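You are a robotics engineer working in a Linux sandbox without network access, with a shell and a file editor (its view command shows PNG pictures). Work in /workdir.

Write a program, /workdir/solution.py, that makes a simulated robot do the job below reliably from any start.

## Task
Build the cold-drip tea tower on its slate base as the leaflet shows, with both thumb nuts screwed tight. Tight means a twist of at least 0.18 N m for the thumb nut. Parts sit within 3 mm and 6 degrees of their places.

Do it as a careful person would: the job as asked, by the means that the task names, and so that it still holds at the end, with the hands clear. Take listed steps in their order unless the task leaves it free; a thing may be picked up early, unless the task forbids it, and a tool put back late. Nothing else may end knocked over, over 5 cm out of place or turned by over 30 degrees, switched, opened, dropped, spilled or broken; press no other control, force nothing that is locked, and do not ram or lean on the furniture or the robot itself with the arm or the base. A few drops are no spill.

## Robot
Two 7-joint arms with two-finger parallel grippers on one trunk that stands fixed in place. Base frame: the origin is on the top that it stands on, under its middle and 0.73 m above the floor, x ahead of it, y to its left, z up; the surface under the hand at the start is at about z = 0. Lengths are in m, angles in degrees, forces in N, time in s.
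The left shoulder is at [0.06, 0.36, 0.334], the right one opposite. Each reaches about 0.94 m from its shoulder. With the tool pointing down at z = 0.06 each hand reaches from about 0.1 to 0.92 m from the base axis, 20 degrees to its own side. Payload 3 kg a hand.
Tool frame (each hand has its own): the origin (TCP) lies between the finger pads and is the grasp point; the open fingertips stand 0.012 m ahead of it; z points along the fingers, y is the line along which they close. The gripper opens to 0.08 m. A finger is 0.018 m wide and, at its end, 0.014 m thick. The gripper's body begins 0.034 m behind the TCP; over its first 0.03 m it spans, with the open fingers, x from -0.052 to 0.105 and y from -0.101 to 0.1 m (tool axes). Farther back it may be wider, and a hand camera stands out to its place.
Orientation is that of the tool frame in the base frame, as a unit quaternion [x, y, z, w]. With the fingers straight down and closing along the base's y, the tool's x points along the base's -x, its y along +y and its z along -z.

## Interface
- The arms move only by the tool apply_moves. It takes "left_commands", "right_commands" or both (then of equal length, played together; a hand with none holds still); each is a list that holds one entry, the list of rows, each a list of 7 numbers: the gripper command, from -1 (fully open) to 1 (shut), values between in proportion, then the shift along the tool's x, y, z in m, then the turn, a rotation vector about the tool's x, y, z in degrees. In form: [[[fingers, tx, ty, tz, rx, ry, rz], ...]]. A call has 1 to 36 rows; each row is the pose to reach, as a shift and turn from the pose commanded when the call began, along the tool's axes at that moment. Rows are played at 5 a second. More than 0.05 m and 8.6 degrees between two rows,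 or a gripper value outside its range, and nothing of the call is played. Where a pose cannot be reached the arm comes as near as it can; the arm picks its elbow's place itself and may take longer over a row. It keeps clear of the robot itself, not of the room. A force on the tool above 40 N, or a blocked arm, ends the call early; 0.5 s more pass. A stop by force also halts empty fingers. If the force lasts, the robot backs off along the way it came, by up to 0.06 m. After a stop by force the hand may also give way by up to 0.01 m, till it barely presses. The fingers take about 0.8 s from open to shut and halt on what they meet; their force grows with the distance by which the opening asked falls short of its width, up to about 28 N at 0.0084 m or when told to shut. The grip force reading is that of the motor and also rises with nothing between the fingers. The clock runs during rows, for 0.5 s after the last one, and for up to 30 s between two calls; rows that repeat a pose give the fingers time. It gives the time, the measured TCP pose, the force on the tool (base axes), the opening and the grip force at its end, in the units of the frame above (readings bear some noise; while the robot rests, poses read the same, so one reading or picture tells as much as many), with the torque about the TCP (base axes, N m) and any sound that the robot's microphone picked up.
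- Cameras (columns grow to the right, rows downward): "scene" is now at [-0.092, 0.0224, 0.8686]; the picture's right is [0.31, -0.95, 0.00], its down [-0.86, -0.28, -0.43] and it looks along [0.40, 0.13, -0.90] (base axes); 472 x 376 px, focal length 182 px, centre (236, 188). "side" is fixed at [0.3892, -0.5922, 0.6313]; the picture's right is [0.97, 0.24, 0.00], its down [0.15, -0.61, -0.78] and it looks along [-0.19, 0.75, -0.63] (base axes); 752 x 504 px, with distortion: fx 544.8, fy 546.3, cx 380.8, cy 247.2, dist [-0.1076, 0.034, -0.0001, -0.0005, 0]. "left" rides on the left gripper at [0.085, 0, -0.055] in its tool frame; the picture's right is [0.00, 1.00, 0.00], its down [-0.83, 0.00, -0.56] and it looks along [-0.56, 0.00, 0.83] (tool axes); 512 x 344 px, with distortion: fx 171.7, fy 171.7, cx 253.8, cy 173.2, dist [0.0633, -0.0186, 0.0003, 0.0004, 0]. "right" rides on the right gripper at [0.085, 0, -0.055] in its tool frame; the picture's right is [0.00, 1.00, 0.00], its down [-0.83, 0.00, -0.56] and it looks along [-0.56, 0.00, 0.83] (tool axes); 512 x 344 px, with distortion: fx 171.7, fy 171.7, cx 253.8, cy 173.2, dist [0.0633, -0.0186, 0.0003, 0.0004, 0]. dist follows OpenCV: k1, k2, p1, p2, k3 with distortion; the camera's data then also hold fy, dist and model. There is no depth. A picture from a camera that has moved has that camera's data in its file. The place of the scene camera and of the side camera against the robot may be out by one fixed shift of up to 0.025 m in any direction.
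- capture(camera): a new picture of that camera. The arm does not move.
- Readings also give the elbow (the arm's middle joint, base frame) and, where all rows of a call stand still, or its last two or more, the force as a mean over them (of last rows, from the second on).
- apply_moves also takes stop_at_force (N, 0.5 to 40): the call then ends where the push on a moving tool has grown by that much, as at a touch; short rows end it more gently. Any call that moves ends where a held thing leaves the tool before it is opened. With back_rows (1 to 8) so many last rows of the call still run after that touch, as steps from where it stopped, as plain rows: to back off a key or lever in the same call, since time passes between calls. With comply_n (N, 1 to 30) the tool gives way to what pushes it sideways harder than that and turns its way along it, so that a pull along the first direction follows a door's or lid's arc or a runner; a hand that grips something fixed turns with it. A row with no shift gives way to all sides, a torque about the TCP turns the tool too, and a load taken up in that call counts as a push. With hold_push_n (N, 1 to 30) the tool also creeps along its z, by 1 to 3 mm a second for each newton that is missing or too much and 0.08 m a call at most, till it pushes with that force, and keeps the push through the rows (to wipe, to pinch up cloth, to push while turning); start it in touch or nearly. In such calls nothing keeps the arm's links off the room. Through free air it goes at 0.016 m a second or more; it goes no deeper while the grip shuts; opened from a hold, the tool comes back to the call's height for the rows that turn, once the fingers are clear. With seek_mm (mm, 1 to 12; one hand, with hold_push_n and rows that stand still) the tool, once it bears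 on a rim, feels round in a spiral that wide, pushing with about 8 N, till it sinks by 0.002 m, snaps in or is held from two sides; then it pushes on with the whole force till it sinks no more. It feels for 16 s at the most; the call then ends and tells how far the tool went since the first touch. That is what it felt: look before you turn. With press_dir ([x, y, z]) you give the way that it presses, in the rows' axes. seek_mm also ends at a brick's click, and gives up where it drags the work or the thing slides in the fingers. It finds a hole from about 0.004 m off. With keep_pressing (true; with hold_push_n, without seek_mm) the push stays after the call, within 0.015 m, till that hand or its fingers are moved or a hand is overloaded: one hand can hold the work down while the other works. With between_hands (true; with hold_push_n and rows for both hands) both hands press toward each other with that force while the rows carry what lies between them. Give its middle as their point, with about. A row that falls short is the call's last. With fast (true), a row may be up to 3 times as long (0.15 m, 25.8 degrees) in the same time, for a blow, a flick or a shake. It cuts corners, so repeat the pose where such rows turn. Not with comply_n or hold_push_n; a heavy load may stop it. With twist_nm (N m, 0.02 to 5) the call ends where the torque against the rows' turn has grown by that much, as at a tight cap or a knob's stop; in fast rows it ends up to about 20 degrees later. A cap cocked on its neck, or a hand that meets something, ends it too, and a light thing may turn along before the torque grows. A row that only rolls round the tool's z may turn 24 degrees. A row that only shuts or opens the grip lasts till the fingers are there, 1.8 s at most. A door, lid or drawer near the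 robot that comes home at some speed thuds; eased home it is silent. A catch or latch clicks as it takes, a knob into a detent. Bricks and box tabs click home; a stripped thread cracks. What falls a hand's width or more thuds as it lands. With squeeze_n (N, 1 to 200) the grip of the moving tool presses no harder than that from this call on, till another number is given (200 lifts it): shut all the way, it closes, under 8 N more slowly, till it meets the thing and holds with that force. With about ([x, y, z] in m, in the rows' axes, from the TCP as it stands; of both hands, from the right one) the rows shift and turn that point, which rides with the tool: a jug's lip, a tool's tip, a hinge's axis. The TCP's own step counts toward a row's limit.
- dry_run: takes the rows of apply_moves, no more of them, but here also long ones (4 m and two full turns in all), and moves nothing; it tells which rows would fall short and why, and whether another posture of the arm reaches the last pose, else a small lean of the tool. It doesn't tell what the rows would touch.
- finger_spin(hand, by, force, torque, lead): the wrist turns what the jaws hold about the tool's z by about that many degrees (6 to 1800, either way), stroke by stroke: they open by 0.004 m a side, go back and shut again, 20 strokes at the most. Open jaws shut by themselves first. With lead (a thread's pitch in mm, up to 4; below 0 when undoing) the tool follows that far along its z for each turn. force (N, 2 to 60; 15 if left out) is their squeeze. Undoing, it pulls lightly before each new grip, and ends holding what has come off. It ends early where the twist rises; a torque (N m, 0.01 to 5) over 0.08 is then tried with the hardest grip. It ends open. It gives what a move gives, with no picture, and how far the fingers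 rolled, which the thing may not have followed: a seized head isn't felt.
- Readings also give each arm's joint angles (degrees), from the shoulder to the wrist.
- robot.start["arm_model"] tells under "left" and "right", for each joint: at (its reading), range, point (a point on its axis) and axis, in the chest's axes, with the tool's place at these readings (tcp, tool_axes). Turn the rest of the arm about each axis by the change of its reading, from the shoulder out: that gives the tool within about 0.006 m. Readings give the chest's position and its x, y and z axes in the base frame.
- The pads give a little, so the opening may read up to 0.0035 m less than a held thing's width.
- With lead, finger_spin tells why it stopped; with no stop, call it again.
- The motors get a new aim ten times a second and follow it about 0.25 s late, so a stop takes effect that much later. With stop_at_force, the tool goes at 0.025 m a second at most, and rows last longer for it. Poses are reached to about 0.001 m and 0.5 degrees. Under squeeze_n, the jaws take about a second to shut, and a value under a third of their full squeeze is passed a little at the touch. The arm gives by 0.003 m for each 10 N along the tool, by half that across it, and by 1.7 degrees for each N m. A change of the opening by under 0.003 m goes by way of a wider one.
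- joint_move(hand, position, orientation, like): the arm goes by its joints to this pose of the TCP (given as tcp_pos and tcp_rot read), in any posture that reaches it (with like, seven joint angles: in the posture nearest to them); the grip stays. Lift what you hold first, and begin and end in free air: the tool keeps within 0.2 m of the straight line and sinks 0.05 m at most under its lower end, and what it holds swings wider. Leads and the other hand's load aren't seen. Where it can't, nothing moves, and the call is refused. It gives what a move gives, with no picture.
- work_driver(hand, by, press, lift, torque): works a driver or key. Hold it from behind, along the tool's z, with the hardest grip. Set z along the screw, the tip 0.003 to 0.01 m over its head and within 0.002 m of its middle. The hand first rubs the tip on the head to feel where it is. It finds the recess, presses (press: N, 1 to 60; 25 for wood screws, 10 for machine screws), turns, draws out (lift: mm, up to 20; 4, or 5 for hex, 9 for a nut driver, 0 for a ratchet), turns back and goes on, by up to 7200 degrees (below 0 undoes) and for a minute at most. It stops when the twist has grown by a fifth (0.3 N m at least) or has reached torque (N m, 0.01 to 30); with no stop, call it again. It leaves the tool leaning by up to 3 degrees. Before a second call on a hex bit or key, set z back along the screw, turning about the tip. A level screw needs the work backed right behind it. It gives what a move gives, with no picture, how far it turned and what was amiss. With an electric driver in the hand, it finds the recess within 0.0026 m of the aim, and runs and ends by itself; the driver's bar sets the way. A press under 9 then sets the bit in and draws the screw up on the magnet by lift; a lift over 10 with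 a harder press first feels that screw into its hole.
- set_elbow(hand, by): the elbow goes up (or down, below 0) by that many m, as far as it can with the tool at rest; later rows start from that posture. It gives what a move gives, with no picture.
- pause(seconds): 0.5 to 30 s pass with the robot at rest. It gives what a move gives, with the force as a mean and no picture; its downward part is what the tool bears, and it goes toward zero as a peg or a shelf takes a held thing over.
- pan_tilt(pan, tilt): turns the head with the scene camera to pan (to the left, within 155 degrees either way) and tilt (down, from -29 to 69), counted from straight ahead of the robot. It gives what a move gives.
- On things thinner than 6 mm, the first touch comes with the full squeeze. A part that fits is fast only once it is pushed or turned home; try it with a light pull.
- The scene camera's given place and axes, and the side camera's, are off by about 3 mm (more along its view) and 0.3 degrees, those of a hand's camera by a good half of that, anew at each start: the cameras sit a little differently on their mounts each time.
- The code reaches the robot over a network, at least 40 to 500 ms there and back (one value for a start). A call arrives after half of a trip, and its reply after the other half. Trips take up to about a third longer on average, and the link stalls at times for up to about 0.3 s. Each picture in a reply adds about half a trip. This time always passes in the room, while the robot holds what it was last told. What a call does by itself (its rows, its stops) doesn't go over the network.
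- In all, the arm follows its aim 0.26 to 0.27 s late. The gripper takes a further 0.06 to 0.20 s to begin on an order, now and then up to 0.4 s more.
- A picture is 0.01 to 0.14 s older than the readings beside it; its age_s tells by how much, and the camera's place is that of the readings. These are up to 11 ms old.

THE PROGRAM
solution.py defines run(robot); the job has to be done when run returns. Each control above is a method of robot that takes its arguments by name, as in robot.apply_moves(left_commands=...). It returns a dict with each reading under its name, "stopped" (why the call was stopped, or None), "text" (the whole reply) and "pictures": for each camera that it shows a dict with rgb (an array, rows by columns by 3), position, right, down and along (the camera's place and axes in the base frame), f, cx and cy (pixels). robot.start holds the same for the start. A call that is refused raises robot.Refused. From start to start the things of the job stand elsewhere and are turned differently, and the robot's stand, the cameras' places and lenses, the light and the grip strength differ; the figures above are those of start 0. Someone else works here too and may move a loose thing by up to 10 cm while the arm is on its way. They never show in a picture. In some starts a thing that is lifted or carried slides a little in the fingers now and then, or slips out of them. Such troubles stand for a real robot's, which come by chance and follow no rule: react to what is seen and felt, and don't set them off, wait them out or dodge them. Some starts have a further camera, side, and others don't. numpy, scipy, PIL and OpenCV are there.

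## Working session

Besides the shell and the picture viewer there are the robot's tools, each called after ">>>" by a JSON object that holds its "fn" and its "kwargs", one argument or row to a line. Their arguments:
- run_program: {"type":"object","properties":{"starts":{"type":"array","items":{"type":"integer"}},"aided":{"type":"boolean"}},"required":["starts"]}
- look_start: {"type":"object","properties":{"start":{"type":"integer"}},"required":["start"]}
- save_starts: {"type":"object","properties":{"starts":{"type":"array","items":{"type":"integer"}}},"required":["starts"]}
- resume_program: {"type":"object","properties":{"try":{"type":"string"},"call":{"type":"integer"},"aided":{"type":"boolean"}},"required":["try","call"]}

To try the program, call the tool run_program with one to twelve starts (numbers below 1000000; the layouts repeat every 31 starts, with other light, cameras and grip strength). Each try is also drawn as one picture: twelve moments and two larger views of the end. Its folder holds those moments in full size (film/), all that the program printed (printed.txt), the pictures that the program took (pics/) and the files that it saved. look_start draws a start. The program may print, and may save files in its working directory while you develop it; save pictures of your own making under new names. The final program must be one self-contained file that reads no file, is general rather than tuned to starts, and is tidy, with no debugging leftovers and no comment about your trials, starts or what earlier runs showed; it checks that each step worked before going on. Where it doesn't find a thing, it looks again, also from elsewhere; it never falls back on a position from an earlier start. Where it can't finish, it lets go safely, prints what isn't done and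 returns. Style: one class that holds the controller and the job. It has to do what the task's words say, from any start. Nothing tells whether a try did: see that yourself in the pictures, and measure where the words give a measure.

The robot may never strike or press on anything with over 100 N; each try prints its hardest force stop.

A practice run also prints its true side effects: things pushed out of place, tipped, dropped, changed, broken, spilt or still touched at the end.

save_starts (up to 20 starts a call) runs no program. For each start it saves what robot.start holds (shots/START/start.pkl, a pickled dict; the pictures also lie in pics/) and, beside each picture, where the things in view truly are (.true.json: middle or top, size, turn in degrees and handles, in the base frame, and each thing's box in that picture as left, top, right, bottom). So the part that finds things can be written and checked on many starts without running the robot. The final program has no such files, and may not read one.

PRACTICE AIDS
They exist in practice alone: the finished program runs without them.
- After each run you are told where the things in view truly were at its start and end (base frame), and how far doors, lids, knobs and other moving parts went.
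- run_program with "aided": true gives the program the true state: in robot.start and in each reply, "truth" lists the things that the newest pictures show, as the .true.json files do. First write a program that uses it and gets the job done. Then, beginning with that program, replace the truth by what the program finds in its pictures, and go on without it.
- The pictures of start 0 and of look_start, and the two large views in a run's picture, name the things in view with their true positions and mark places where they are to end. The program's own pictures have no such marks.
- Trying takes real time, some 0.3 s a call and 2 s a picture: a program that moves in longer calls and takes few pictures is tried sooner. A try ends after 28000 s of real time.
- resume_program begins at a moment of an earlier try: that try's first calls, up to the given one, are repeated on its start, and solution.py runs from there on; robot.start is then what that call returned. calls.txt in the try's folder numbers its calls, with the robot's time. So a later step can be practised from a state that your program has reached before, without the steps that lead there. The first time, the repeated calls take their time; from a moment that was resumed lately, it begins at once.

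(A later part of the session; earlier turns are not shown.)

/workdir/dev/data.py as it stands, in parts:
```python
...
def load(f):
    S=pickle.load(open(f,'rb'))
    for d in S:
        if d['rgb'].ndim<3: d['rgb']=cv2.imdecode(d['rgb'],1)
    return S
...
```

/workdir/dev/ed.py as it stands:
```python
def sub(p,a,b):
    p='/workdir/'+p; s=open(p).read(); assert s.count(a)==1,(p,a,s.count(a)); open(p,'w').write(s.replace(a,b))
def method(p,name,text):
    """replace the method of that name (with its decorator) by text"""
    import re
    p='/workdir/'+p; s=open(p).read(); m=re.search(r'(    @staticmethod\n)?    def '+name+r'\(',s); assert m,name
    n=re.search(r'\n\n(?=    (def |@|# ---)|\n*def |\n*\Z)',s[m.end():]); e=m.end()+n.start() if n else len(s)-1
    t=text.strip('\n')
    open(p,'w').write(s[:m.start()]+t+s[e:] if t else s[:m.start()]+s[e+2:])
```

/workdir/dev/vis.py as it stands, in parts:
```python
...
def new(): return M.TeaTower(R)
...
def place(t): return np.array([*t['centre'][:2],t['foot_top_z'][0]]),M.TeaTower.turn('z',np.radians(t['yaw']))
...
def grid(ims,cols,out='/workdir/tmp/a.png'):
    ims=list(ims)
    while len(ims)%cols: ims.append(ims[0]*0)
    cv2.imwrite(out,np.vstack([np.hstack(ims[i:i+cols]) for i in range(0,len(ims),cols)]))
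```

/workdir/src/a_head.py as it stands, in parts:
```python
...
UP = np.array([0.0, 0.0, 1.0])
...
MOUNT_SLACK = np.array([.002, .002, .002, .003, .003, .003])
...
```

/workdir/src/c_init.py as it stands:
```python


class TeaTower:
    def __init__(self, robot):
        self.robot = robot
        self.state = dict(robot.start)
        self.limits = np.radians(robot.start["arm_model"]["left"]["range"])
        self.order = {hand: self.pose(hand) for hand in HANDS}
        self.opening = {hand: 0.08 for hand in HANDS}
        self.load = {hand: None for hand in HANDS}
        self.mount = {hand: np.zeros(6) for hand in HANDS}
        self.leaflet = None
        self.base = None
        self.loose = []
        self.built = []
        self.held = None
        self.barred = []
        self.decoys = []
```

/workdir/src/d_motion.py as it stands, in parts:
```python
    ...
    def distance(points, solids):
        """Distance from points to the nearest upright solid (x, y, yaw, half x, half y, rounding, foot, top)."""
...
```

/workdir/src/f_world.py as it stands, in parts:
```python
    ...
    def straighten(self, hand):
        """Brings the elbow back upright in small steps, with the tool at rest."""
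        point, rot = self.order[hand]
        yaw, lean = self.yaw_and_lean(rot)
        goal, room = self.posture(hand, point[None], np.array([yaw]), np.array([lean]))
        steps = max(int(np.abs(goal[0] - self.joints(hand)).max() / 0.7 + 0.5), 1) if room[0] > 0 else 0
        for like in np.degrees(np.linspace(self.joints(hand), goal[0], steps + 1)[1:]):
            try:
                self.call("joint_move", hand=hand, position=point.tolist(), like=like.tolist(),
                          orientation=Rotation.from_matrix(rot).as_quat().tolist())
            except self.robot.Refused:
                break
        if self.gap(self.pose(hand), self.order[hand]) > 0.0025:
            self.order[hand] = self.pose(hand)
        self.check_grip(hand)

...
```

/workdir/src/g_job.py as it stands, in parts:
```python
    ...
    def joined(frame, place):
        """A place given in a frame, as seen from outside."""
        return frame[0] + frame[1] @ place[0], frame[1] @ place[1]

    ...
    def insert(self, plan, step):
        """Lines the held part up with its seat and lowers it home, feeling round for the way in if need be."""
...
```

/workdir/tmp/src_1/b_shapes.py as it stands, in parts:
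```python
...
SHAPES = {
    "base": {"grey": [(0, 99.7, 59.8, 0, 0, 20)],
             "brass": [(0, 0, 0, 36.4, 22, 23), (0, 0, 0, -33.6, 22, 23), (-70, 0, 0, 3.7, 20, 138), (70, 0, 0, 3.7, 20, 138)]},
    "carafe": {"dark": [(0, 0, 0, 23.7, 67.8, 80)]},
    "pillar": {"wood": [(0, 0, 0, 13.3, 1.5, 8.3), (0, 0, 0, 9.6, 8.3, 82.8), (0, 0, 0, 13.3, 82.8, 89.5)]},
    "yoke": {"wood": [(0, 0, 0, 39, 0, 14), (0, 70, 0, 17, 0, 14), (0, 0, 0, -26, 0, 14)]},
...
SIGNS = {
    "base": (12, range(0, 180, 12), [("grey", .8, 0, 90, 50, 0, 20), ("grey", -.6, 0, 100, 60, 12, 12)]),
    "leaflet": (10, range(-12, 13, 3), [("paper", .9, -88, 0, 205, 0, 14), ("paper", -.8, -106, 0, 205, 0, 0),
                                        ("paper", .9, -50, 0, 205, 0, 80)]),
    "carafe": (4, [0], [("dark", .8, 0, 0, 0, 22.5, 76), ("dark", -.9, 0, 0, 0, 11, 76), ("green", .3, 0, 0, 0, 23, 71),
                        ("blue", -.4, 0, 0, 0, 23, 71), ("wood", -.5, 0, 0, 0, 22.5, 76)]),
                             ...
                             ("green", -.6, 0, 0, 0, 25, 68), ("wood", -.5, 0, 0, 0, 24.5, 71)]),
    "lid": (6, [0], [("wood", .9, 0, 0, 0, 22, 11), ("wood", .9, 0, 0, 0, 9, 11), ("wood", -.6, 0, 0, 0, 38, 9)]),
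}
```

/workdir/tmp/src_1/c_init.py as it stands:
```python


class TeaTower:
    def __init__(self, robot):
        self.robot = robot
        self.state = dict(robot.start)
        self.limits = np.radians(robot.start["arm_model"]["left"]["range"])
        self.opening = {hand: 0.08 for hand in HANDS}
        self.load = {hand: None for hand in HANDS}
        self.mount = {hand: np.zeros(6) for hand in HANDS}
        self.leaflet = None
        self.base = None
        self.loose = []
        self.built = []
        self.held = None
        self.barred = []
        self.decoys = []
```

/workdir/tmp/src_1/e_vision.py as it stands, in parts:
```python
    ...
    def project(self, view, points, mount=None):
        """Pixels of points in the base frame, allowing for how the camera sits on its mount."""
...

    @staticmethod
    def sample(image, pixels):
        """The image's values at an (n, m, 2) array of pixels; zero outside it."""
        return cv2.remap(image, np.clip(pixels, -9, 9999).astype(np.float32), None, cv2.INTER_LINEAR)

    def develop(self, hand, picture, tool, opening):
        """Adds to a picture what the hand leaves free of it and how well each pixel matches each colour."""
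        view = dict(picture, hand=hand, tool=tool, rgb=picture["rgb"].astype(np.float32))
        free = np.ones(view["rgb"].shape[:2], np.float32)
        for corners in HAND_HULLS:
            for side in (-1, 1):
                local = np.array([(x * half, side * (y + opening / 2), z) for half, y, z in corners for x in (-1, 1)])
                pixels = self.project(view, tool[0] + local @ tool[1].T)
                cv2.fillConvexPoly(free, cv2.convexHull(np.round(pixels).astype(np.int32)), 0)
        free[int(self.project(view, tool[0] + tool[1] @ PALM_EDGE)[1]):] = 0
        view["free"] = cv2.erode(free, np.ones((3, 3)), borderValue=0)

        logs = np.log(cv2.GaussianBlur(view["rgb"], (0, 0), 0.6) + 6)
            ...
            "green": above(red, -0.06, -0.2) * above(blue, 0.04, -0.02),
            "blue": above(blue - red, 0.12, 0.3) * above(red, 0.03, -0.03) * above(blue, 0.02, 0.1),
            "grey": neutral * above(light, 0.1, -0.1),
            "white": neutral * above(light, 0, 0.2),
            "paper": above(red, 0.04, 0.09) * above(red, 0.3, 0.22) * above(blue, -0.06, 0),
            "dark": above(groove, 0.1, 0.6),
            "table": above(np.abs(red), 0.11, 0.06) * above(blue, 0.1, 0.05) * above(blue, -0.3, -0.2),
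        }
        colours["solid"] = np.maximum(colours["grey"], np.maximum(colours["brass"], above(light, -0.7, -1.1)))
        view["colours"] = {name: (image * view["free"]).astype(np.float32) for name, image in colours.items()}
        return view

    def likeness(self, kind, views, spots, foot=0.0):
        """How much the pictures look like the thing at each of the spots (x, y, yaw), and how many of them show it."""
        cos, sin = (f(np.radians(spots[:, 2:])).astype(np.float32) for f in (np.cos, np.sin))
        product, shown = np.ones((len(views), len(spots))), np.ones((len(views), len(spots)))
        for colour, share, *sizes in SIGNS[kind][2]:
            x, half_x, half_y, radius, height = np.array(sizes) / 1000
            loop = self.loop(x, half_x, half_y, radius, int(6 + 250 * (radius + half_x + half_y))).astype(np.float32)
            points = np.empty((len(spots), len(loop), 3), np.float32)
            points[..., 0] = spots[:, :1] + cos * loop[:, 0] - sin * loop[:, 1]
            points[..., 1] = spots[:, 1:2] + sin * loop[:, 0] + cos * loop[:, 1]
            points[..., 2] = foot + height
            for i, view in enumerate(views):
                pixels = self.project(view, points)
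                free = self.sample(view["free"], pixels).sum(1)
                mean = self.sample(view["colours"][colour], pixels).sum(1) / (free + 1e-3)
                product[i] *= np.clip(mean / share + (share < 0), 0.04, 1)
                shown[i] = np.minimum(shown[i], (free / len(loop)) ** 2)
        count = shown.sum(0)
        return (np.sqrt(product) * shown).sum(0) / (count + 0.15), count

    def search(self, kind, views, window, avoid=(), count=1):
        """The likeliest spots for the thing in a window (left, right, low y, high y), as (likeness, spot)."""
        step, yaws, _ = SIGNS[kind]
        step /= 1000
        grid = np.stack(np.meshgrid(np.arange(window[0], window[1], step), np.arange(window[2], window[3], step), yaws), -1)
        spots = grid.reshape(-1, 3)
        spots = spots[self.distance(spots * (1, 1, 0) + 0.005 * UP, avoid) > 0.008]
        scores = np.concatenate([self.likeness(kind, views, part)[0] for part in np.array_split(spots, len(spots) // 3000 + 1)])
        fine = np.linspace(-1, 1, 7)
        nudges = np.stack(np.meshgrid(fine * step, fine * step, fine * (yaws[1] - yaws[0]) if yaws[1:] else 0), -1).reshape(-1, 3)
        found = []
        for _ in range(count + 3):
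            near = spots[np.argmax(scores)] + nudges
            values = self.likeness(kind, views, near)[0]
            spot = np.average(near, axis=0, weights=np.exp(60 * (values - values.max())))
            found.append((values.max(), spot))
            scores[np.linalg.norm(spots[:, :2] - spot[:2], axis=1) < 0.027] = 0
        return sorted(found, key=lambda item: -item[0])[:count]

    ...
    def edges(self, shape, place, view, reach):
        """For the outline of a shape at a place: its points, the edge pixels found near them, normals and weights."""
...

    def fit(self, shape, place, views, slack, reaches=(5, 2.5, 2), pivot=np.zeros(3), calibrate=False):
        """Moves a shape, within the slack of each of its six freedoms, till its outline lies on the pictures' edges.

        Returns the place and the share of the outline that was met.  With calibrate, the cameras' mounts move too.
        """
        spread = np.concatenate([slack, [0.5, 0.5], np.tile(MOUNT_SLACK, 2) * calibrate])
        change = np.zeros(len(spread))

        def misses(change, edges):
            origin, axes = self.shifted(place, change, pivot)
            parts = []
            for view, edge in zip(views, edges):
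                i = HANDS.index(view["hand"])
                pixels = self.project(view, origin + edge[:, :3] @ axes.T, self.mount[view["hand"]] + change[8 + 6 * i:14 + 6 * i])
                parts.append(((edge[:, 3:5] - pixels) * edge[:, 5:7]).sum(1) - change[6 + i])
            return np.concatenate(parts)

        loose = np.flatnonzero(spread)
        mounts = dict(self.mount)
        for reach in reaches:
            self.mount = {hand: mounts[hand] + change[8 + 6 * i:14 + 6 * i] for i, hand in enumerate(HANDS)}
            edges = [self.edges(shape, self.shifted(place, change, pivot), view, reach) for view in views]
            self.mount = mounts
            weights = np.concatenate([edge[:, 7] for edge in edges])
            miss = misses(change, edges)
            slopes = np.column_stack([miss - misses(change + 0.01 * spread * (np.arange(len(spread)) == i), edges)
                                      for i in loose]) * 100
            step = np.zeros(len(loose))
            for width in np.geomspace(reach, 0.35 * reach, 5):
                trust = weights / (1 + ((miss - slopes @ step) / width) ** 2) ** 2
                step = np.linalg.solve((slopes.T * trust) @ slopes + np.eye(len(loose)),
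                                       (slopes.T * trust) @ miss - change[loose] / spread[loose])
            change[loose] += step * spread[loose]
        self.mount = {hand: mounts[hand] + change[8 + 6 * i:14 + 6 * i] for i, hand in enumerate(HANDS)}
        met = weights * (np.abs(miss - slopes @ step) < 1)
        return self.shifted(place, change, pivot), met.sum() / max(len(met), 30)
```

```bash
cd /workdir; cat dev/vis.py dev/data.py dev/ss.py dev/truth.py dev/m_drop.py; cat tmp/plan.py; ls runs | tail -30; ls shots | head -50
```

```text
import sys,pickle,glob,types,time
sys.path[:0]=['/workdir/dev']
import numpy as np,cv2
from data import *
M=types.ModuleType('M'); exec(compile(''.join(open(f).read() for f in sorted(glob.glob('/workdir/src/[a-z]_*.py'))),'built','exec'),M.__dict__)
np.set_printoptions(precision=2,suppress=True,linewidth=200)
NAME={'slate base':'base','globe lid':'lid'}
class R: start=pickle.load(open('/workdir/shots/0/start.pkl','rb'))
def new(): return M.TeaTower(R)
def dev(T,d): return T.develop(d['cam'],d,d[d['cam']+'_pose'],d[d['cam']+'_w'])
def place(t): return np.array([*t['centre'][:2],t['foot_top_z'][0]]),M.TeaTower.turn('z',np.radians(t['yaw']))
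def overlay(T,shape,pl,view,size=400,reach=2,pad=8):
    e=T.edges(shape,pl,view,reach)
    if not len(e): return np.zeros((size,size,3),np.uint8)
    px=T.project(view,pl[0]+e[:,:3]@pl[1].T); c=(px.min(0)+px.max(0))/2; sc=size/((px.max(0)-px.min(0)).max()+2*pad)
    A=np.array([[-sc,0,size/2+sc*c[0]],[0,-sc,size/2+sc*c[1]]])
    im=cv2.warpAffine((255*(view['rgb'][:,:,::-1]/255)**.7*(0.6+0.4*view['free'][...,None])).astype(np.uint8),A,(size,size),flags=cv2.INTER_CUBIC)
    f=lambda p:tuple(np.round((A[:,:2]@p+A[:,2])*16).astype(int))
    for p,q,w in zip(px,e[:,3:5],e[:,7]):
        cv2.circle(im,f(p),20,(0,0,255),-1,cv2.LINE_AA,4)
        if w>0.3: cv2.circle(im,f(q),18,(0,255,0),-1,cv2.LINE_AA,4)
    return im
def grid(ims,cols,out='/workdir/tmp/a.png'):
    ims=list(ims)
    while len(ims)%cols: ims.append(ims[0]*0)
    cv2.imwrite(out,np.vstack([np.hstack(ims[i:i+cols]) for i in range(0,len(ims),cols)]))
import pickle,glob,numpy as np,cv2
def load(f):
    S=pickle.load(open(f,'rb'))
    for d in S:
        if d['rgb'].ndim<3: d['rgb']=cv2.imdecode(d['rgb'],1)
    return S
def runs(pat): 
    for f in sorted(glob.glob(f'/workdir/runs/{pat}/shots.pkl')): yield f.split('/')[-2],load(f)
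def things(S):
    th={}
    for d in S:
        for t in d['truth'] or []: th[(t['name'],tuple(t['centre']))]=t
    return list(th.values())
"""contact sheet from a shots.pkl: ss.py pkl out cols scale idx..."""
import sys,cv2,numpy as np,pickle
sys.path.insert(0,'/workdir/dev'); from data import load
S=load(sys.argv[1]); out,cols,sc=sys.argv[2],int(sys.argv[3]),float(sys.argv[4])
ims=[]
for i in ([int(a) for a in sys.argv[5:]] or range(len(S))):
    d=S[i]; im=d['rgb'][:,:,::-1]
    if d['cam'] in('left','right'): im=im[::-1,::-1]
    im=cv2.resize(im,(int(512*sc),int(344*sc)),interpolation=cv2.INTER_CUBIC if sc>1 else cv2.INTER_AREA)
    cv2.putText(im,f"{i} {d.get('tag','')}",(5,20),0,0.6,(0,255,255),2); ims.append(im)
while len(ims)%cols: ims.append(np.zeros_like(ims[0]))
cv2.imwrite(out,np.vstack([np.hstack(ims[i:i+cols]) for i in range(0,len(ims),cols)]))
import pickle,json,glob,numpy as np
def layout(s):
    th={}
    for f in sorted(glob.glob(f'/workdir/shots/{s}/pics/*.true.json')):
        for t in json.load(open(f))['things']:
            th[(t['name'],tuple(t['centre']))]=t
    return list(th.values())
class Main(Dev):
    def main(s):
        for hand in HANDS: s.rise(hand, max(0.36 - s.pose(hand)[0][2], 0))
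        s.survey()
        for hand in reversed(HANDS): s.calibrate(hand)
        rng=np.random.default_rng(int(abs(s.base[0])*1e4))
        for part in sorted(s.loose,key=lambda p:p['spot'][1]):
            if part['kind']=='yoke': continue
            try:
                for _ in range(2):
                    best=None
                    for h in HANDS:
                        S=s.surroundings(h,part)
                        for lean in (0,-15,-25):
                            hold=s.holds(part['kind'],lean)[0]
                            a=s.merits(h,part['kind'],hold[0],hold[1],lean,part['spot'],(0,LIFT),S)
                            b=s.merits(h,part['kind'],hold[0],hold[1],lean+70,part['spot'],(.11-hold[0][2],LIFT+.02),S)
                            m=np.minimum(a,b); i=m.argmax()
                            if best is None or m[i]>best[0]+.05: best=(m[i],dict(hand=h,lean=lean,hold=hold,pick_yaw=hold[1][i],put_yaw=0,relay=None))
                    if best[0]<.3: raise RuntimeError('no room')
                    plan=best[1]; h=plan['hand']
                    if s.pick(part,plan): break
                p=s.order[h][0]; R=s.attitude(part['spot'][2]+plan['pick_yaw'],plan['lean']+70)
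                s.slide(h,p,R); s.slide(h,[*p[:2],.11],R); s.release(h); s.say('DROP',part['kind'],s.state.get('heard')); s.rise(h,.1); s.view(h)
            except RuntimeError as e: s.say('SKIP',part['kind'],e); s.held=None; s.load={h:None for h in HANDS}
        for hand in HANDS: s.overview(hand)
        th={}
        for d in s.shots[-6:]:
            for t in d['truth']: th[t['name'],tuple(np.round(t['centre'],2))]=t
        for t in sorted(th.values(),key=lambda t:t['centre'][1]):
            s.say('T',t['name'],t['centre'],t['tilt'],t['yaw'],t['foot_top_z'])
            if t['tilt']>3:
                c=np.array(t['centre']); h='left' if c[1]<.1 and c[0]<.3 or c[1]>.1 and c[0]>.35 else 'right'
                for hh,off in ((.2,.04),(.2,.12)):
                    y=s.bearing(h,c)+rng.uniform(-60,60)
                    s.view_from(h,c*(1,1,0)+s.turn('z',np.radians(y))@(-off,0,hh),y,20 if off<.1 else 0,c)
import sys; sys.path.insert(0,'dev')
from vis import *
from truth import layout
def setup(n):
    T=new(); L=layout(n)
    for t in L:
        k=NAME.get(t['name'],t['name']); sp=np.array([*t['centre'][:2],t['yaw']])
        if k=='leaflet': T.leaflet=sp+(0,0,90); T.leaflet[2]=(T.leaflet[2]+90)%180-90
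        elif k=='base': T.base=sp
        else: T.loose.append(dict(kind=k,spot=sp*(1,1,k=='yoke')))
    return T
if __name__=='__main__':
  for n in map(int,sys.argv[1:]):
    T=setup(n); out=[]; t0=time.time()
    for step in M.STEPS:
        ps=[p for p in T.loose if p['kind']==step[0]]
        if not ps: out.append(step[0]+':ABSENT'); T.built.append(step); continue
        part=min(ps,key=lambda p:np.linalg.norm(p['spot'][:2]-T.seat(step[1])[:2])); s=step[0].split()[-1][:4]+':'
        for _ in range(4):
            try: p=T.plan(part,step)
            except RuntimeError as e: s+='FAIL'+str(part['spot']); break
            m=T.stance(p['hand'],step[0],p['hold'],p['lean'],part['spot'],(0,.1),T.surroundings(p['hand'],part))[0]
            s+=f"{p['hand'][0]}{p['lean'] or ''}"+(f"({m:.1f})" if m<1 else '')
            if p['relay'] is None:
                m=T.stance(p['hand'],step[0],p['hold'],p['lean'],T.seat(step[1]),(step[3],T.approach(step)),T.around_seat(p['hand'],part,step))[0]
                s+=(f"[{m:.1f}]" if m<1 else ''); break
            s+='>'; part['spot']=p['relay']
        out.append(s); T.loose=[o for o in T.loose if o is not part]; T.built.append(step)
    print(n,' '.join(out),f'{time.time()-t0:.0f}s',flush=True)
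013_start0
013_start11
013_start28
013_start4
014_start0
014_start11
014_start28
014_start4
015_start28
016_start28
017_start28
018_start28
019_start28
020_start28
021_start0
021_start1
021_start10
021_start11
021_start2
021_start3
021_start4
021_start5
021_start6
021_start7
021_start8
021_start9
022_start0
023_start6
024_start4
024_start8
0
1
10
11
12
13
14
15
16
17
18
19
2
20
21
22
23
24
25
26
27
28
29
3
30
4
5
6
7
8
9
```

View /workdir/start0/pics/000_side.png

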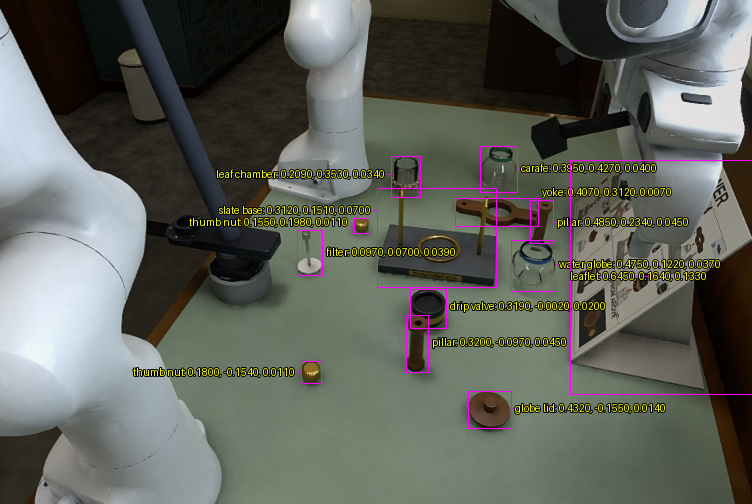

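```bash
cd /workdir; for r in runs/02[1-4]_* runs/01[34]_*; do grep -n -B3 "slipped" $r/log.txt | grep -v -E " PIC | MISS " | sed -E "s/ T \[[^]]*\]//; s/ q \[[^]]*\]//" | cut -c1-200 | sed "s|^|$(basename $r) |"; done | head -70; grep -h "TRUTH" runs/021_*/log.txt | cut -c1-250
```

```text
021_start0 204- 144  315.4     r 7r  p [398.2, 341.3, 114.3] [17.0, 0.0] F [0.0, 0.7, -0.3] w 0.0138 27.8  
021_start0 205- 145  317.9     r 20r  p [387.6, 325.4, 220.9] [17.4, -0.1] F [0.3, -0.3, 0.2] w 0.0 21.7 stopped in row 9 (right hand): the held thing left the tool; the commanded pose is now the meas {'heard': 
021_start0 206: 145  317.9 SETBACK the yoke slipped out of the fingers
021_start0 --
021_start0 394- 285  732.8     l 7r  p [181.8, -153.6, 115.9] [-79.7, -0.1] F [-0.9, -0.4, -1.2] w 0.026 27.7  
021_start0 395- 286  735.5     l 26r  p [239.2, -108.0, 180.3] [-72.3, -0.1] F [0.8, 0.3, 0.3] w 0.0001 22.0 stopped in row 10 (left hand): the held thing left the tool; the commanded pose is now the meas {'hear
021_start0 396: 286  735.5 SETBACK the thumb nut slipped out of the fingers
021_start1 261- 187  394.4     r 1r {'squeeze_n': 200} p [473.3, -299.1, 14.5] [90.2, -0.2] F [0.3, -0.4, 0.4] w 0.0138 23.0  
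021_start1 263- 189  396.7     r 7r  p [473.1, -297.7, 115.5] [90.0, -0.2] F [-0.1, 0.4, 0.4] w 0.0 17.0  
021_start1 264: 189  396.7 SETBACK the yoke slipped out of the fingers
021_start1 --
021_start1 540- 398 1033.5     r 1r {'squeeze_n': 200} p [413.5, 25.5, 56.5] [130.1, 0.3] F [0.2, 0.3, 0.2] w 0.0497 22.9  
021_start1 542- 400 1035.7     r 7r  p [412.3, 26.4, 139.1] [130.1, 0.2] F [0.1, 0.4, 2.0] w 0.0 17.6 stopped in row 7 (right hand): the held thing left the tool; the commanded pose is now the meas 
021_start1 543: 400 1035.7 SETBACK the leaf chamber slipped out of the fingers
021_start2 267- 190  395.6     r 1r {'squeeze_n': 200} p [284.0, 104.6, 16.3] [30.3, -0.2] F [-0.3, -0.7, 0.4] w 0.0266 29.8  
021_start2 269- 192  398.6     r 7r  p [285.0, 106.1, 116.5] [30.3, -0.2] F [-0.4, 0.0, 0.4] w 0.0001 23.2 stopped in row 7 (right hand): the held thing left the tool; the commanded pose is now the meas 
021_start2 270: 192  398.6 SETBACK the thumb nut slipped out of the fingers
021_start2 --
021_start2 1040- 686 1175.9     r 1r {'squeeze_n': 200} p [287.9, 184.2, 16.4] [89.8, 0.2] F [0.2, 0.5, -0.3] w 0.0287 30.5  
021_start2 1042- 688 1178.7     r 7r  p [288.9, 184.2, 111.9] [89.8, -0.0] F [-0.5, 0.0, -0.1] w 0.0 22.3 stopped in row 7 (right hand): the held thing left the tool; the commanded pose is now the meas 
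021_start2 1043: 688 1178.7 SETBACK the thumb nut slipped out of the fingers
021_start3 826- 578  939.7     l 1r {'squeeze_n': 200} p [457.2, 425.2, 16.6] [-107.5, 14.9] F [-0.5, -0.2, -0.5] w 0.0144 23.3  
021_start3 828- 580  942.4     l 7r  p [457.2, 425.2, 116.5] [-107.5, 15.0] F [-0.2, 0.3, -0.4] w 0.0 17.9 stopped in row 7 (left hand): the held thing left the tool; the commanded pose is now the measu 
021_start3 829: 580  942.4 SETBACK the yoke slipped out of the fingers
021_start3 --
021_start3 914- 641 1067.9     l 1r {'squeeze_n': 200} p [270.0, -176.2, 16.9] [-49.9, 0.1] F [1.4, 0.5, 0.3] w 0.0265 23.3  
021_start3 916- 643 1070.2     l 7r  p [269.1, -175.2, 99.6] [-49.9, -0.0] F [-0.9, 0.4, -0.3] w 0.0 18.2 stopped in row 7 (left hand): the held thing left the tool; the commanded pose is now the measu 
021_start3 917: 643 1070.2 SETBACK the thumb nut slipped out of the fingers
 171  394.0 TRUTH []
 308  788.7 TRUTH [('yoke', [0.313, 0.152, 0.155], 4)]
 534 1343.6 TRUTH [('yoke', [0.313, 0.152, 0.155], 4)]
 602 1553.7 TRUTH [('yoke', [0.313, 0.152, 0.155], 4)]
 670 1771.8 TRUTH [('yoke', [0.313, 0.152, 0.155], 4)]
 214  459.4 TRUTH []
 425 1101.9 TRUTH []
 488 1225.4 TRUTH []
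 480 1088.7 TRUTH [('yoke', [0.215, 0.076, 0.154], 5)]
 505 1163.3 TRUTH [('yoke', [0.215, 0.076, 0.154], 5)]
 530 1239.4 TRUTH [('yoke', [0.215, 0.076, 0.154], 5)]
 561 1335.0 TRUTH [('yoke', [0.215, 0.076, 0.154], 5)]
 636 1554.6 TRUTH [('yoke', [0.215, 0.076, 0.154], 5)]
 427 1077.0 TRUTH []
 470 1198.4 TRUTH []
 217  467.1 TRUTH [('thumb nut', [0.315, 0.192, 0.014], 90)]
 374  699.9 TRUTH [('thumb nut', [0.298, 0.186, 0.014], 90)]
 522  925.1 TRUTH [('thumb nut', [0.295, 0.184, 0.014], 90)]
 674 1154.7 TRUTH [('thumb nut', [0.287, 0.183, 0.014], 90)]
 713 1249.0 TRUTH [('thumb nut', [0.283, 0.233, 0.014], 90)]
 366  632.7 TRUTH [('yoke', [0.426, 0.435, 0.11], 13)]
 562  897.5 TRUTH [('yoke', [0.427, 0.438, 0.111], 7)]
 600  990.6 TRUTH [('yoke', [0.427, 0.438, 0.111], 7)]
 664 1122.0 TRUTH [('yoke', [0.427, 0.438, 0.111], 7)]
 895 1890.0 TRUTH [('yoke', [0.427, 0.438, 0.111], 7)]
 492 1095.2 TRUTH [('pillar', [0.336, 0.038, 0.19], 4)]
 525 1184.9 TRUTH [('pillar', [0.336, 0.038, 0.19], 4)]
 656 1409.8 TRUTH [('pillar', [0.336, 0.038, 0.19], 4)]
 684 1497.6 TRUTH [('pillar', [0.336, 0.038, 0.19], 4)]
 717 1588.1 TRUTH [('pillar', [0.336, 0.038, 0.19], 4)]
```

```bash
cd /workdir; ls runs/024_start4 runs/024_start8; grep -E " T | DROP| SKIP" runs/024_start4/log.txt | grep -v "'F'" | grep -E "^ *[0-9]+ +[0-9.]+ (T|DROP|SKIP) " | cut -c1-200; echo; grep -E "^ *[0-9]+ +[0-9.]+ (T|DROP|SKIP) " runs/024_start8/log.txt | cut -c1-200; tail -5 runs/024_start4/calls.txt | cut -c1-200
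```

```text
runs/024_start4:
calls.txt
film
film.png
log.txt
marks.pkl
pics
printed.txt
shots.pkl
solution.py

runs/024_start8:
calls.txt
film
film.png
log.txt
marks.pkl
pics
printed.txt
shots.pkl
solution.py
  63  170.9 DROP lid None
  82  221.7 DROP thumb nut None
 101  272.9 DROP drip valve None
 117  301.8 DROP pillar None
 133  331.9 DROP filter None
 149  365.5 DROP water globe None
 165  395.9 DROP thumb nut None
 186  451.8 DROP carafe None
 202  480.7 DROP pillar None
 204  483.1 SKIP leaf chamber no room
 229  559.2 T thumb nut [0.553, -0.313, 0.011] 180 -88.0 [0.0, 0.021]
 235  571.2 T globe lid [0.183, -0.278, 0.014] 0 162.0 [0.0, 0.027]
 235  571.2 T drip valve [0.316, -0.269, 0.02] 0 9.0 [0.0, 0.04]
 235  571.2 T pillar [0.146, -0.231, 0.014] 90 -99.0 [-0.005, 0.032]
 244  604.0 T filter [0.434, -0.166, 0.014] 101 151.0 [-0.022, 0.051]
 255  639.8 T water globe [0.385, -0.095, 0.036] 58 113.0 [-0.027, 0.099]
 261  651.6 T slate base [0.235, -0.042, 0.07] 0 -162.0 [0.0, 0.139]
 261  651.6 T leaflet [0.639, -0.02, 0.133] 0 -90.0 [0.0, 0.265]
 261  651.6 T thumb nut [0.441, 0.037, 0.011] 180 85.0 [0.0, 0.021]
 267  661.0 T carafe [0.265, 0.202, 0.036] 90 70.0 [-0.007, 0.079]
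 273  670.8 T pillar [0.126, 0.208, 0.014] 90 -100.0 [-0.003, 0.031]
 279  679.3 T yoke [0.475, 0.208, 0.007] 0 -87.0 [0.0, 0.014]
 279  679.3 T leaf chamber [0.319, 0.352, 0.034] 0 97.0 [0.0, 0.068]

  62  154.8 DROP lid None
  79  186.5 DROP water globe None
  96  217.2 DROP drip valve None
  98  219.3 SKIP pillar no room
  98  219.3 SKIP thumb nut no room
 112  244.4 DROP pillar None
 133  292.1 DROP leaf chamber None
 154  339.1 DROP carafe None
 174  388.2 DROP filter None
 176  390.3 SKIP thumb nut no room
 201  458.7 T globe lid [0.225, -0.356, 0.014] 0 10.0 [0.0, 0.027]
 201  458.7 T water globe [0.531, -0.207, 0.036] 58 -97.0 [-0.017, 0.088]
 207  467.4 T drip valve [0.246, -0.167, 0.02] 0 -176.0 [0.0, 0.04]
 207  467.4 T pillar [0.125, 0.018, 0.045] 0 172.0 [0.0, 0.09]
 207  467.4 T slate base [0.293, 0.034, 0.07] 0 -178.0 [0.0, 0.139]
 207  467.4 T thumb nut [0.447, 0.048, 0.011] 0 73.0 [0.0, 0.021]
 207  467.4 T leaflet [0.645, 0.081, 0.133] 0 -89.0 [0.0, 0.265]
 207  467.4 T pillar [0.46, 0.122, 0.014] 90 -159.0 [-0.003, 0.03]
 216  495.0 T leaf chamber [0.051, 0.136, 0.034] 0 -111.0 [0.0, 0.068]
 216  495.0 T carafe [0.342, 0.191, 0.036] 90 140.0 [-0.008, 0.08]
 225  527.8 T filter [0.212, 0.236, 0.014] 101 53.0 [-0.018, 0.047]
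 232  545.3 T yoke [0.453, 0.308, 0.007] 0 -96.0 [0.0, 0.014]
 232  545.3 T thumb nut [0.216, 0.317, 0.011] 0 -77.0 [0.0, 0.021]
275 675.3 s joint_move
276 675.7 s capture
277 678.1 s apply_moves
278 679.3 s joint_move
279 679.7 s capture
```

```bash
cd /workdir; cat > tmp/fall.py <<'P'
import sys; sys.path.insert(0,'dev')
from vis import *
T=new()
def cases():
    for run,n in (('024_start4',18),('024_start8',14)):
        S=load(f'runs/{run}/shots.pkl')
        last=[i for i,d in enumerate(S) if d['tag']=='view_from' and 'overview' in d['who']][-6:]
        yield run,S,last[0]
if __name__=='__main__':
  ims=[]
  for run,S,first in cases():
    print(run,len(S),first)
    for i in range(first,len(S)):
        d=S[i]; T.mount=d['belief']['mount']; v=dict(d,hand=d['cam'])
        for t in d['truth']:
            if t['tilt']>3 and t['name'] in sys.argv[1:]:
                c=np.array(t['centre']); dist=np.linalg.norm(c-d['position']); px=T.project(v,c[None])[0]
                if dist>.5 or not(20<px[0]<490 and 20<px[1]<250): continue
                sc=260/(172*.14/dist); A=np.array([[-sc,0,130+sc*px[0]],[0,-sc,130+sc*px[1]]])
                im=cv2.warpAffine(d['rgb'][:,:,::-1].copy(),A,(260,260),flags=cv2.INTER_CUBIC); cv2.putText(im,f"{run[-1]}:{i} {dist:.2f}",(3,14),0,.5,(0,255,255),1); ims.append(im)
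  print(len(ims)); grid(ims[:24],6)
P
python3 tmp/fall.py carafe "water globe"
```

```text
024_start4 68 48
024_start8 54 40
31
```

View /workdir/tmp/a.png

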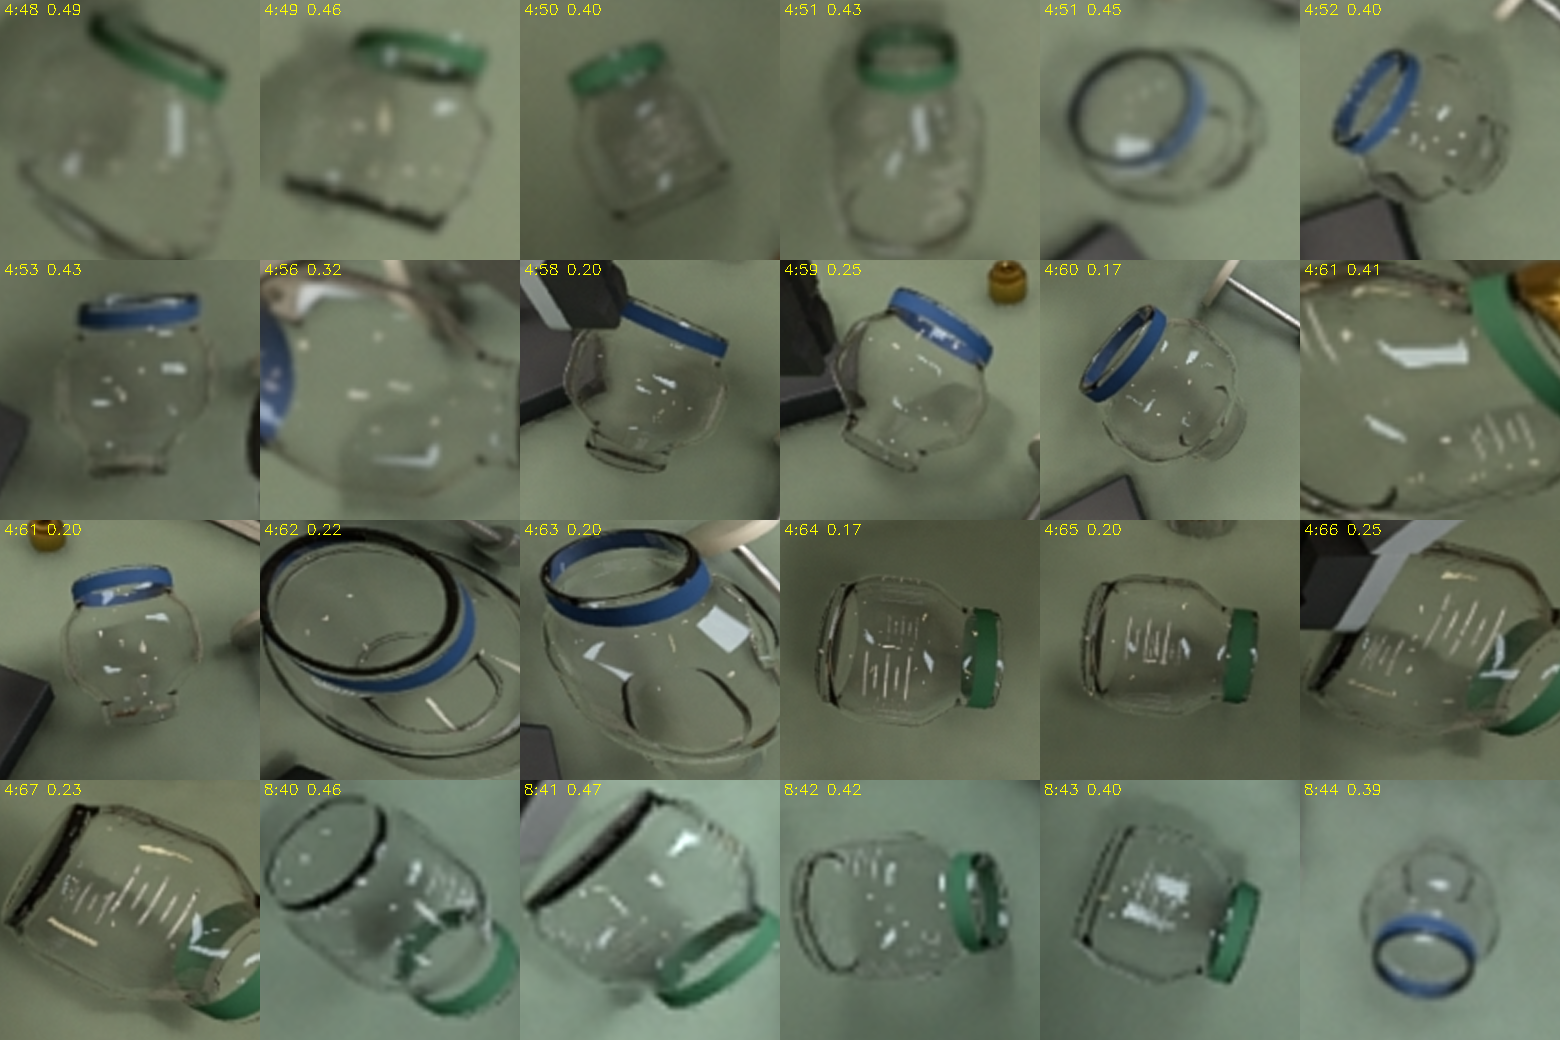

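```bash
cd /workdir; sed -i 's/if dist>.5 or/if dist>float(os.environ.get("D",.5)) or/; s/^import sys;/import sys,os;/; s/172\*.14\/dist/172*float(os.environ.get("Z",.14))\/dist/' tmp/fall.py; D=.3 Z=.06 python3 tmp/fall.py "thumb nut"; cp tmp/a.png tmp/b.png; D=.45 python3 tmp/fall.py filter pillar
```

```text
024_start4 68 48
024_start8 54 40
6
024_start4 68 48
024_start8 54 40
27
```

View /workdir/tmp/b.png

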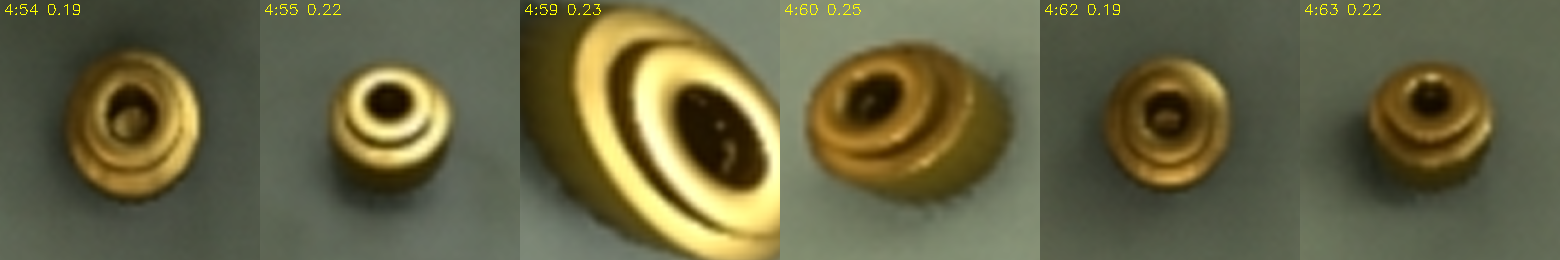

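View /workdir/tmp/a.png

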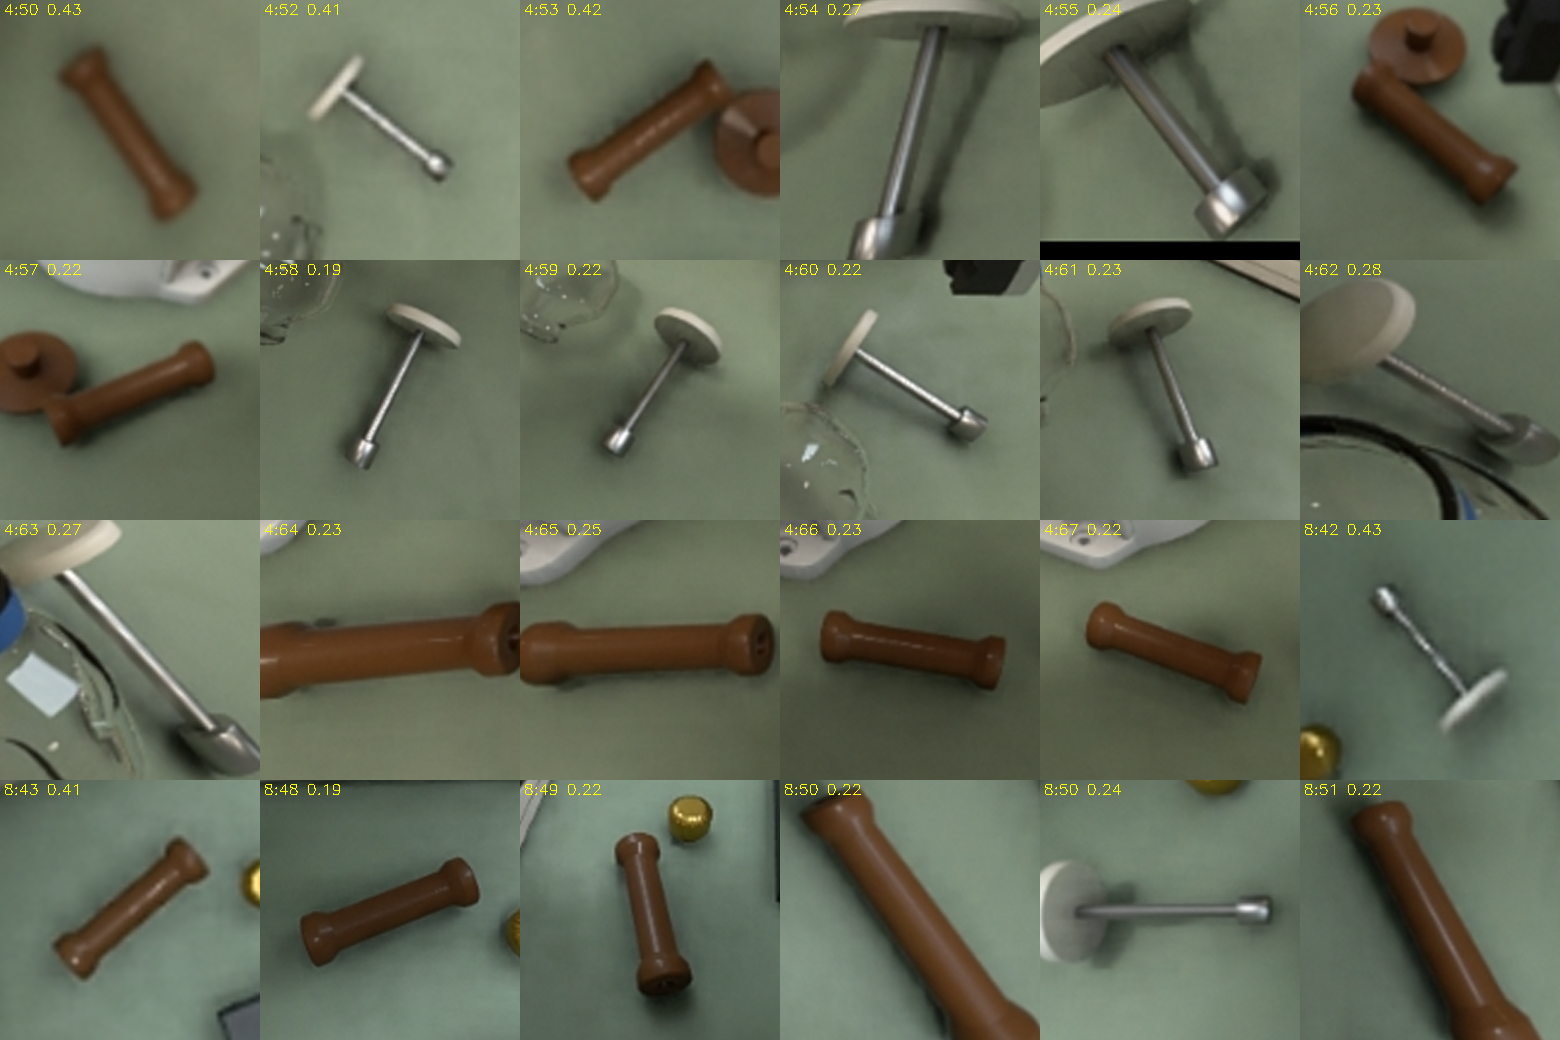

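```bash
cd /workdir; cp -r src tmp/src_2; cat > tmp/e1.py <<'P'
import sys; sys.path.insert(0,'dev')
from ed import *
# ---------------- shapes
sub('src/b_shapes.py','''    "lid": (6, [0], [("wood", .9, 0, 0, 0, 22, 11), ("wood", .9, 0, 0, 0, 9, 11), ("wood", -.6, 0, 0, 0, 38, 9)]),
}
''','''    "lid": (6, [0], [("wood", .9, 0, 0, 0, 22, 11), ("wood", .9, 0, 0, 0, 9, 11), ("wood", -.6, 0, 0, 0, 38, 9)]),
}

# The tilts at which a fallen part comes to rest; for each, in mm, the height of its middle and the grip's place on its axis.
RESTS = {
    "carafe": {90: (36, 79)}, "pillar": {90: (13.5, 88)}, "thumb nut": {90: (13.5, 17), 180: (10.5, 12)},
    "filter": {101: (14, 74)}, "water globe": {58: (36, 78)},
}
# How fallen parts look, by kind and tilt.  A last number tilts a loop.
SHAPES.update({
    ("carafe", 90): {"green": [(0, 0, 0, 24, 68, 77.5)]},
    ("filter", 101): {"thing": [(0, 0, 0, 20.6, 3, 7.8), (0, 0, 0, 2.3, 7.8, 66), (0, 0, 0, 6.2, 66, 78)]},
    ("water globe", 58): {"blue": [(0, 0, 0, 26, 63, 72)]},
})
SIGNS.update({
    ("carafe", 90): (5, range(0, 360, 15), [("green", .6, 33, 0, 0, 23.5, 36, 90), ("green", -.6, 12, 0, 20, 1, 36),
                                            ("dark", .4, -38, 0, 0, 29, 36, 90)]),
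    ("pillar", 90): (7, range(0, 180, 12), [("wood", .9, 0, 36, 0, 4, 13), ("wood", -.6, 0, 40, 0, 22, 10)]),
    ("thumb nut", 90): SIGNS["thumb nut"],
    ("thumb nut", 180): SIGNS["thumb nut"],
    ("filter", 101): (5, range(0, 360, 10), [("thing", .8, -33, 0, 0, 13, 20, 101), ("thing", .7, 32, 0, 0, 3, 8),
                                             ("thing", .5, 0, 22, 0, 1, 14), ("table", .8, 10, 18, 0, 15, 10)]),
    ("water globe", 58): (5, range(0, 360, 15), [("blue", .6, 26, 0, 0, 25.5, 52, 58), ("blue", -.6, -5, 0, 0, 12, 33)]),
})
''')
sub('src/c_init.py','''        self.decoys = []''','''        self.decoys = []
        self.upset = set()''')
# ---------------- vision
sub('src/e_vision.py','''        colours["solid"] =''','''        colours["thing"] = 1 - colours["table"]
        colours["solid"] =''')
method('src/e_vision.py','likeness','''
    def likeness(self, kind, views, spots):
        """How much the pictures look like the thing at each of the spots (x, y, yaw)."""
        cos, sin = (f(np.radians(spots[:, 2:])).astype(np.float32) for f in (np.cos, np.sin))
        product, shown = np.ones((len(views), len(spots))), np.ones((len(views), len(spots)))
        for colour, share, *sizes in SIGNS[kind][2]:
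            x, half_x, half_y, radius, height = np.array(sizes[:5]) / 1000
            loop = self.loop(0, half_x, half_y, radius, int(6 + 250 * (radius + half_x + half_y)))
            loop = (loop @ self.turn("y", np.radians(sum(sizes[5:]))).T + (x, 0, height)).astype(np.float32)
            points = np.empty((len(spots), len(loop), 3), np.float32)
            points[..., 0] = spots[:, :1] + cos * loop[:, 0] - sin * loop[:, 1]
            points[..., 1] = spots[:, 1:2] + sin * loop[:, 0] + cos * loop[:, 1]
            points[..., 2] = loop[:, 2]
            for i, view in enumerate(views):
                pixels = self.project(view, points)
                free = self.sample(view["free"], pixels).sum(1)
                mean = self.sample(view["colours"][colour], pixels).sum(1) / (free + 1e-3)
                product[i] *= np.clip(mean / share + (share < 0), 0.04, 1)
                shown[i] = np.minimum(shown[i], (free / len(loop)) ** 2)
        return (np.sqrt(product) * shown).sum(0) / (shown.sum(0) + 0.15)
''')
sub('src/e_vision.py','self.likeness(kind, views, part)[0] for','self.likeness(kind, views, part) for')
sub('src/e_vision.py','self.likeness(kind, views, near)[0]','self.likeness(kind, views, near)')
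sub('src/e_vision.py','''        spots = spots[self.distance(spots * (1, 1, 0) + 0.005 * UP, avoid) > 0.008]
''','''        spots = spots[self.distance(spots * (1, 1, 0) + 0.005 * UP, avoid) > 0.008]
        if not len(spots):
            return []
''')
method('src/e_vision.py','covered','''
    @staticmethod
    def covered(drums, eye, points, before=False):
        """Whether the rays from the eye through the points meet the drums; with before, ahead of the points."""
        feet, tops = drums[:, 4], drums[:, 5]
        levels = np.concatenate([feet + 1e-6, tops - 1e-6, np.arange(feet.min() + 1e-4, tops.max(), 0.0025)])
        rays = points - eye
        # Each ray is tried at those levels, and where it passes nearest to the axis.
        shares = np.column_stack([(levels - eye[2]) / rays[:, 2:], -rays[:, :2] @ eye[:2] / (rays[:, :2] ** 2).sum(1)])
        xs, ys, zs = (eye[i] + rays[:, i:i + 1] * shares for i in range(3))
        inside = np.zeros(shares.shape, bool)
        for x, half_x, half_y, radius, foot, top in drums[np.argsort(drums[:, 3] < 0, kind="stable")]:
            span = (zs > foot) & (zs < top)
            gap = np.hypot(np.maximum(np.abs(xs[span] - x) - half_x, 0), np.maximum(np.abs(ys[span]) - half_y, 0))
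            inside[span] = inside[span] | (gap <= radius) if radius >= 0 else inside[span] & (gap > -radius)
        return (inside & (shares < (0.992 if before else np.inf))).any(1)
''')
sub('src/e_vision.py','''    def fit(self, shape, place, views, slack, reaches=(5, 2.5, 2), pivot=np.zeros(3), calibrate=False):
        """Moves a shape, within the slack of each of its six freedoms, till its outline lies on the pictures' edges.

        Returns the place and the share of the outline that was met.  With calibrate, the cameras' mounts move too.
        """
        spread = np.concatenate([slack, [0.5, 0.5], np.tile(MOUNT_SLACK, 2) * calibrate])
        change = np.zeros(len(spread))

        def misses(change, edges):
            origin, axes = self.shifted(place, change, pivot)
''','''    def fit(self, shape, place, views, slack, reaches=(5, 2.5, 2), pivot=np.zeros(3), level=False, calibrate=False):
        """Moves a shape, within the slack of each of its six freedoms, till its outline lies on the pictures' edges.

        Returns the place and the share of the outline that was met.  The freedoms count along the shape's own axes,
        or with level along the base frame's.  With calibrate, the cameras' mounts move too.
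        """
        spread = np.concatenate([slack, [0.5, 0.5], np.tile(MOUNT_SLACK, 2) * calibrate])
        change = np.zeros(len(spread))

        def shifted(change):
            shift, spin = change[:6].reshape(2, 3) @ (place[1] if level else np.eye(3))
            turn = cv2.Rodrigues(spin)[0]
            return self.joined(place, (shift + pivot - turn @ pivot, turn))

        def misses(change, edges):
            origin, axes = shifted(change)
''')
sub('src/e_vision.py','self.edges(shape, self.shifted(place, change, pivot), view, reach)','self.edges(shape, shifted(change), view, reach)')
sub('src/e_vision.py','return self.shifted(place, change, pivot), met','return shifted(change), met')
method('src/e_vision.py','shifted','')
P
python3 tmp/e1.py; grep -n "shifted" src/*.py
```

```text
src/e_vision.py:200:        def shifted(change):
src/e_vision.py:206:            origin, axes = shifted(change)
src/e_vision.py:218:            edges = [self.edges(shape, shifted(change), view, reach) for view in views]
src/e_vision.py:232:        return shifted(change), met.sum() / max(len(met), 30)
```

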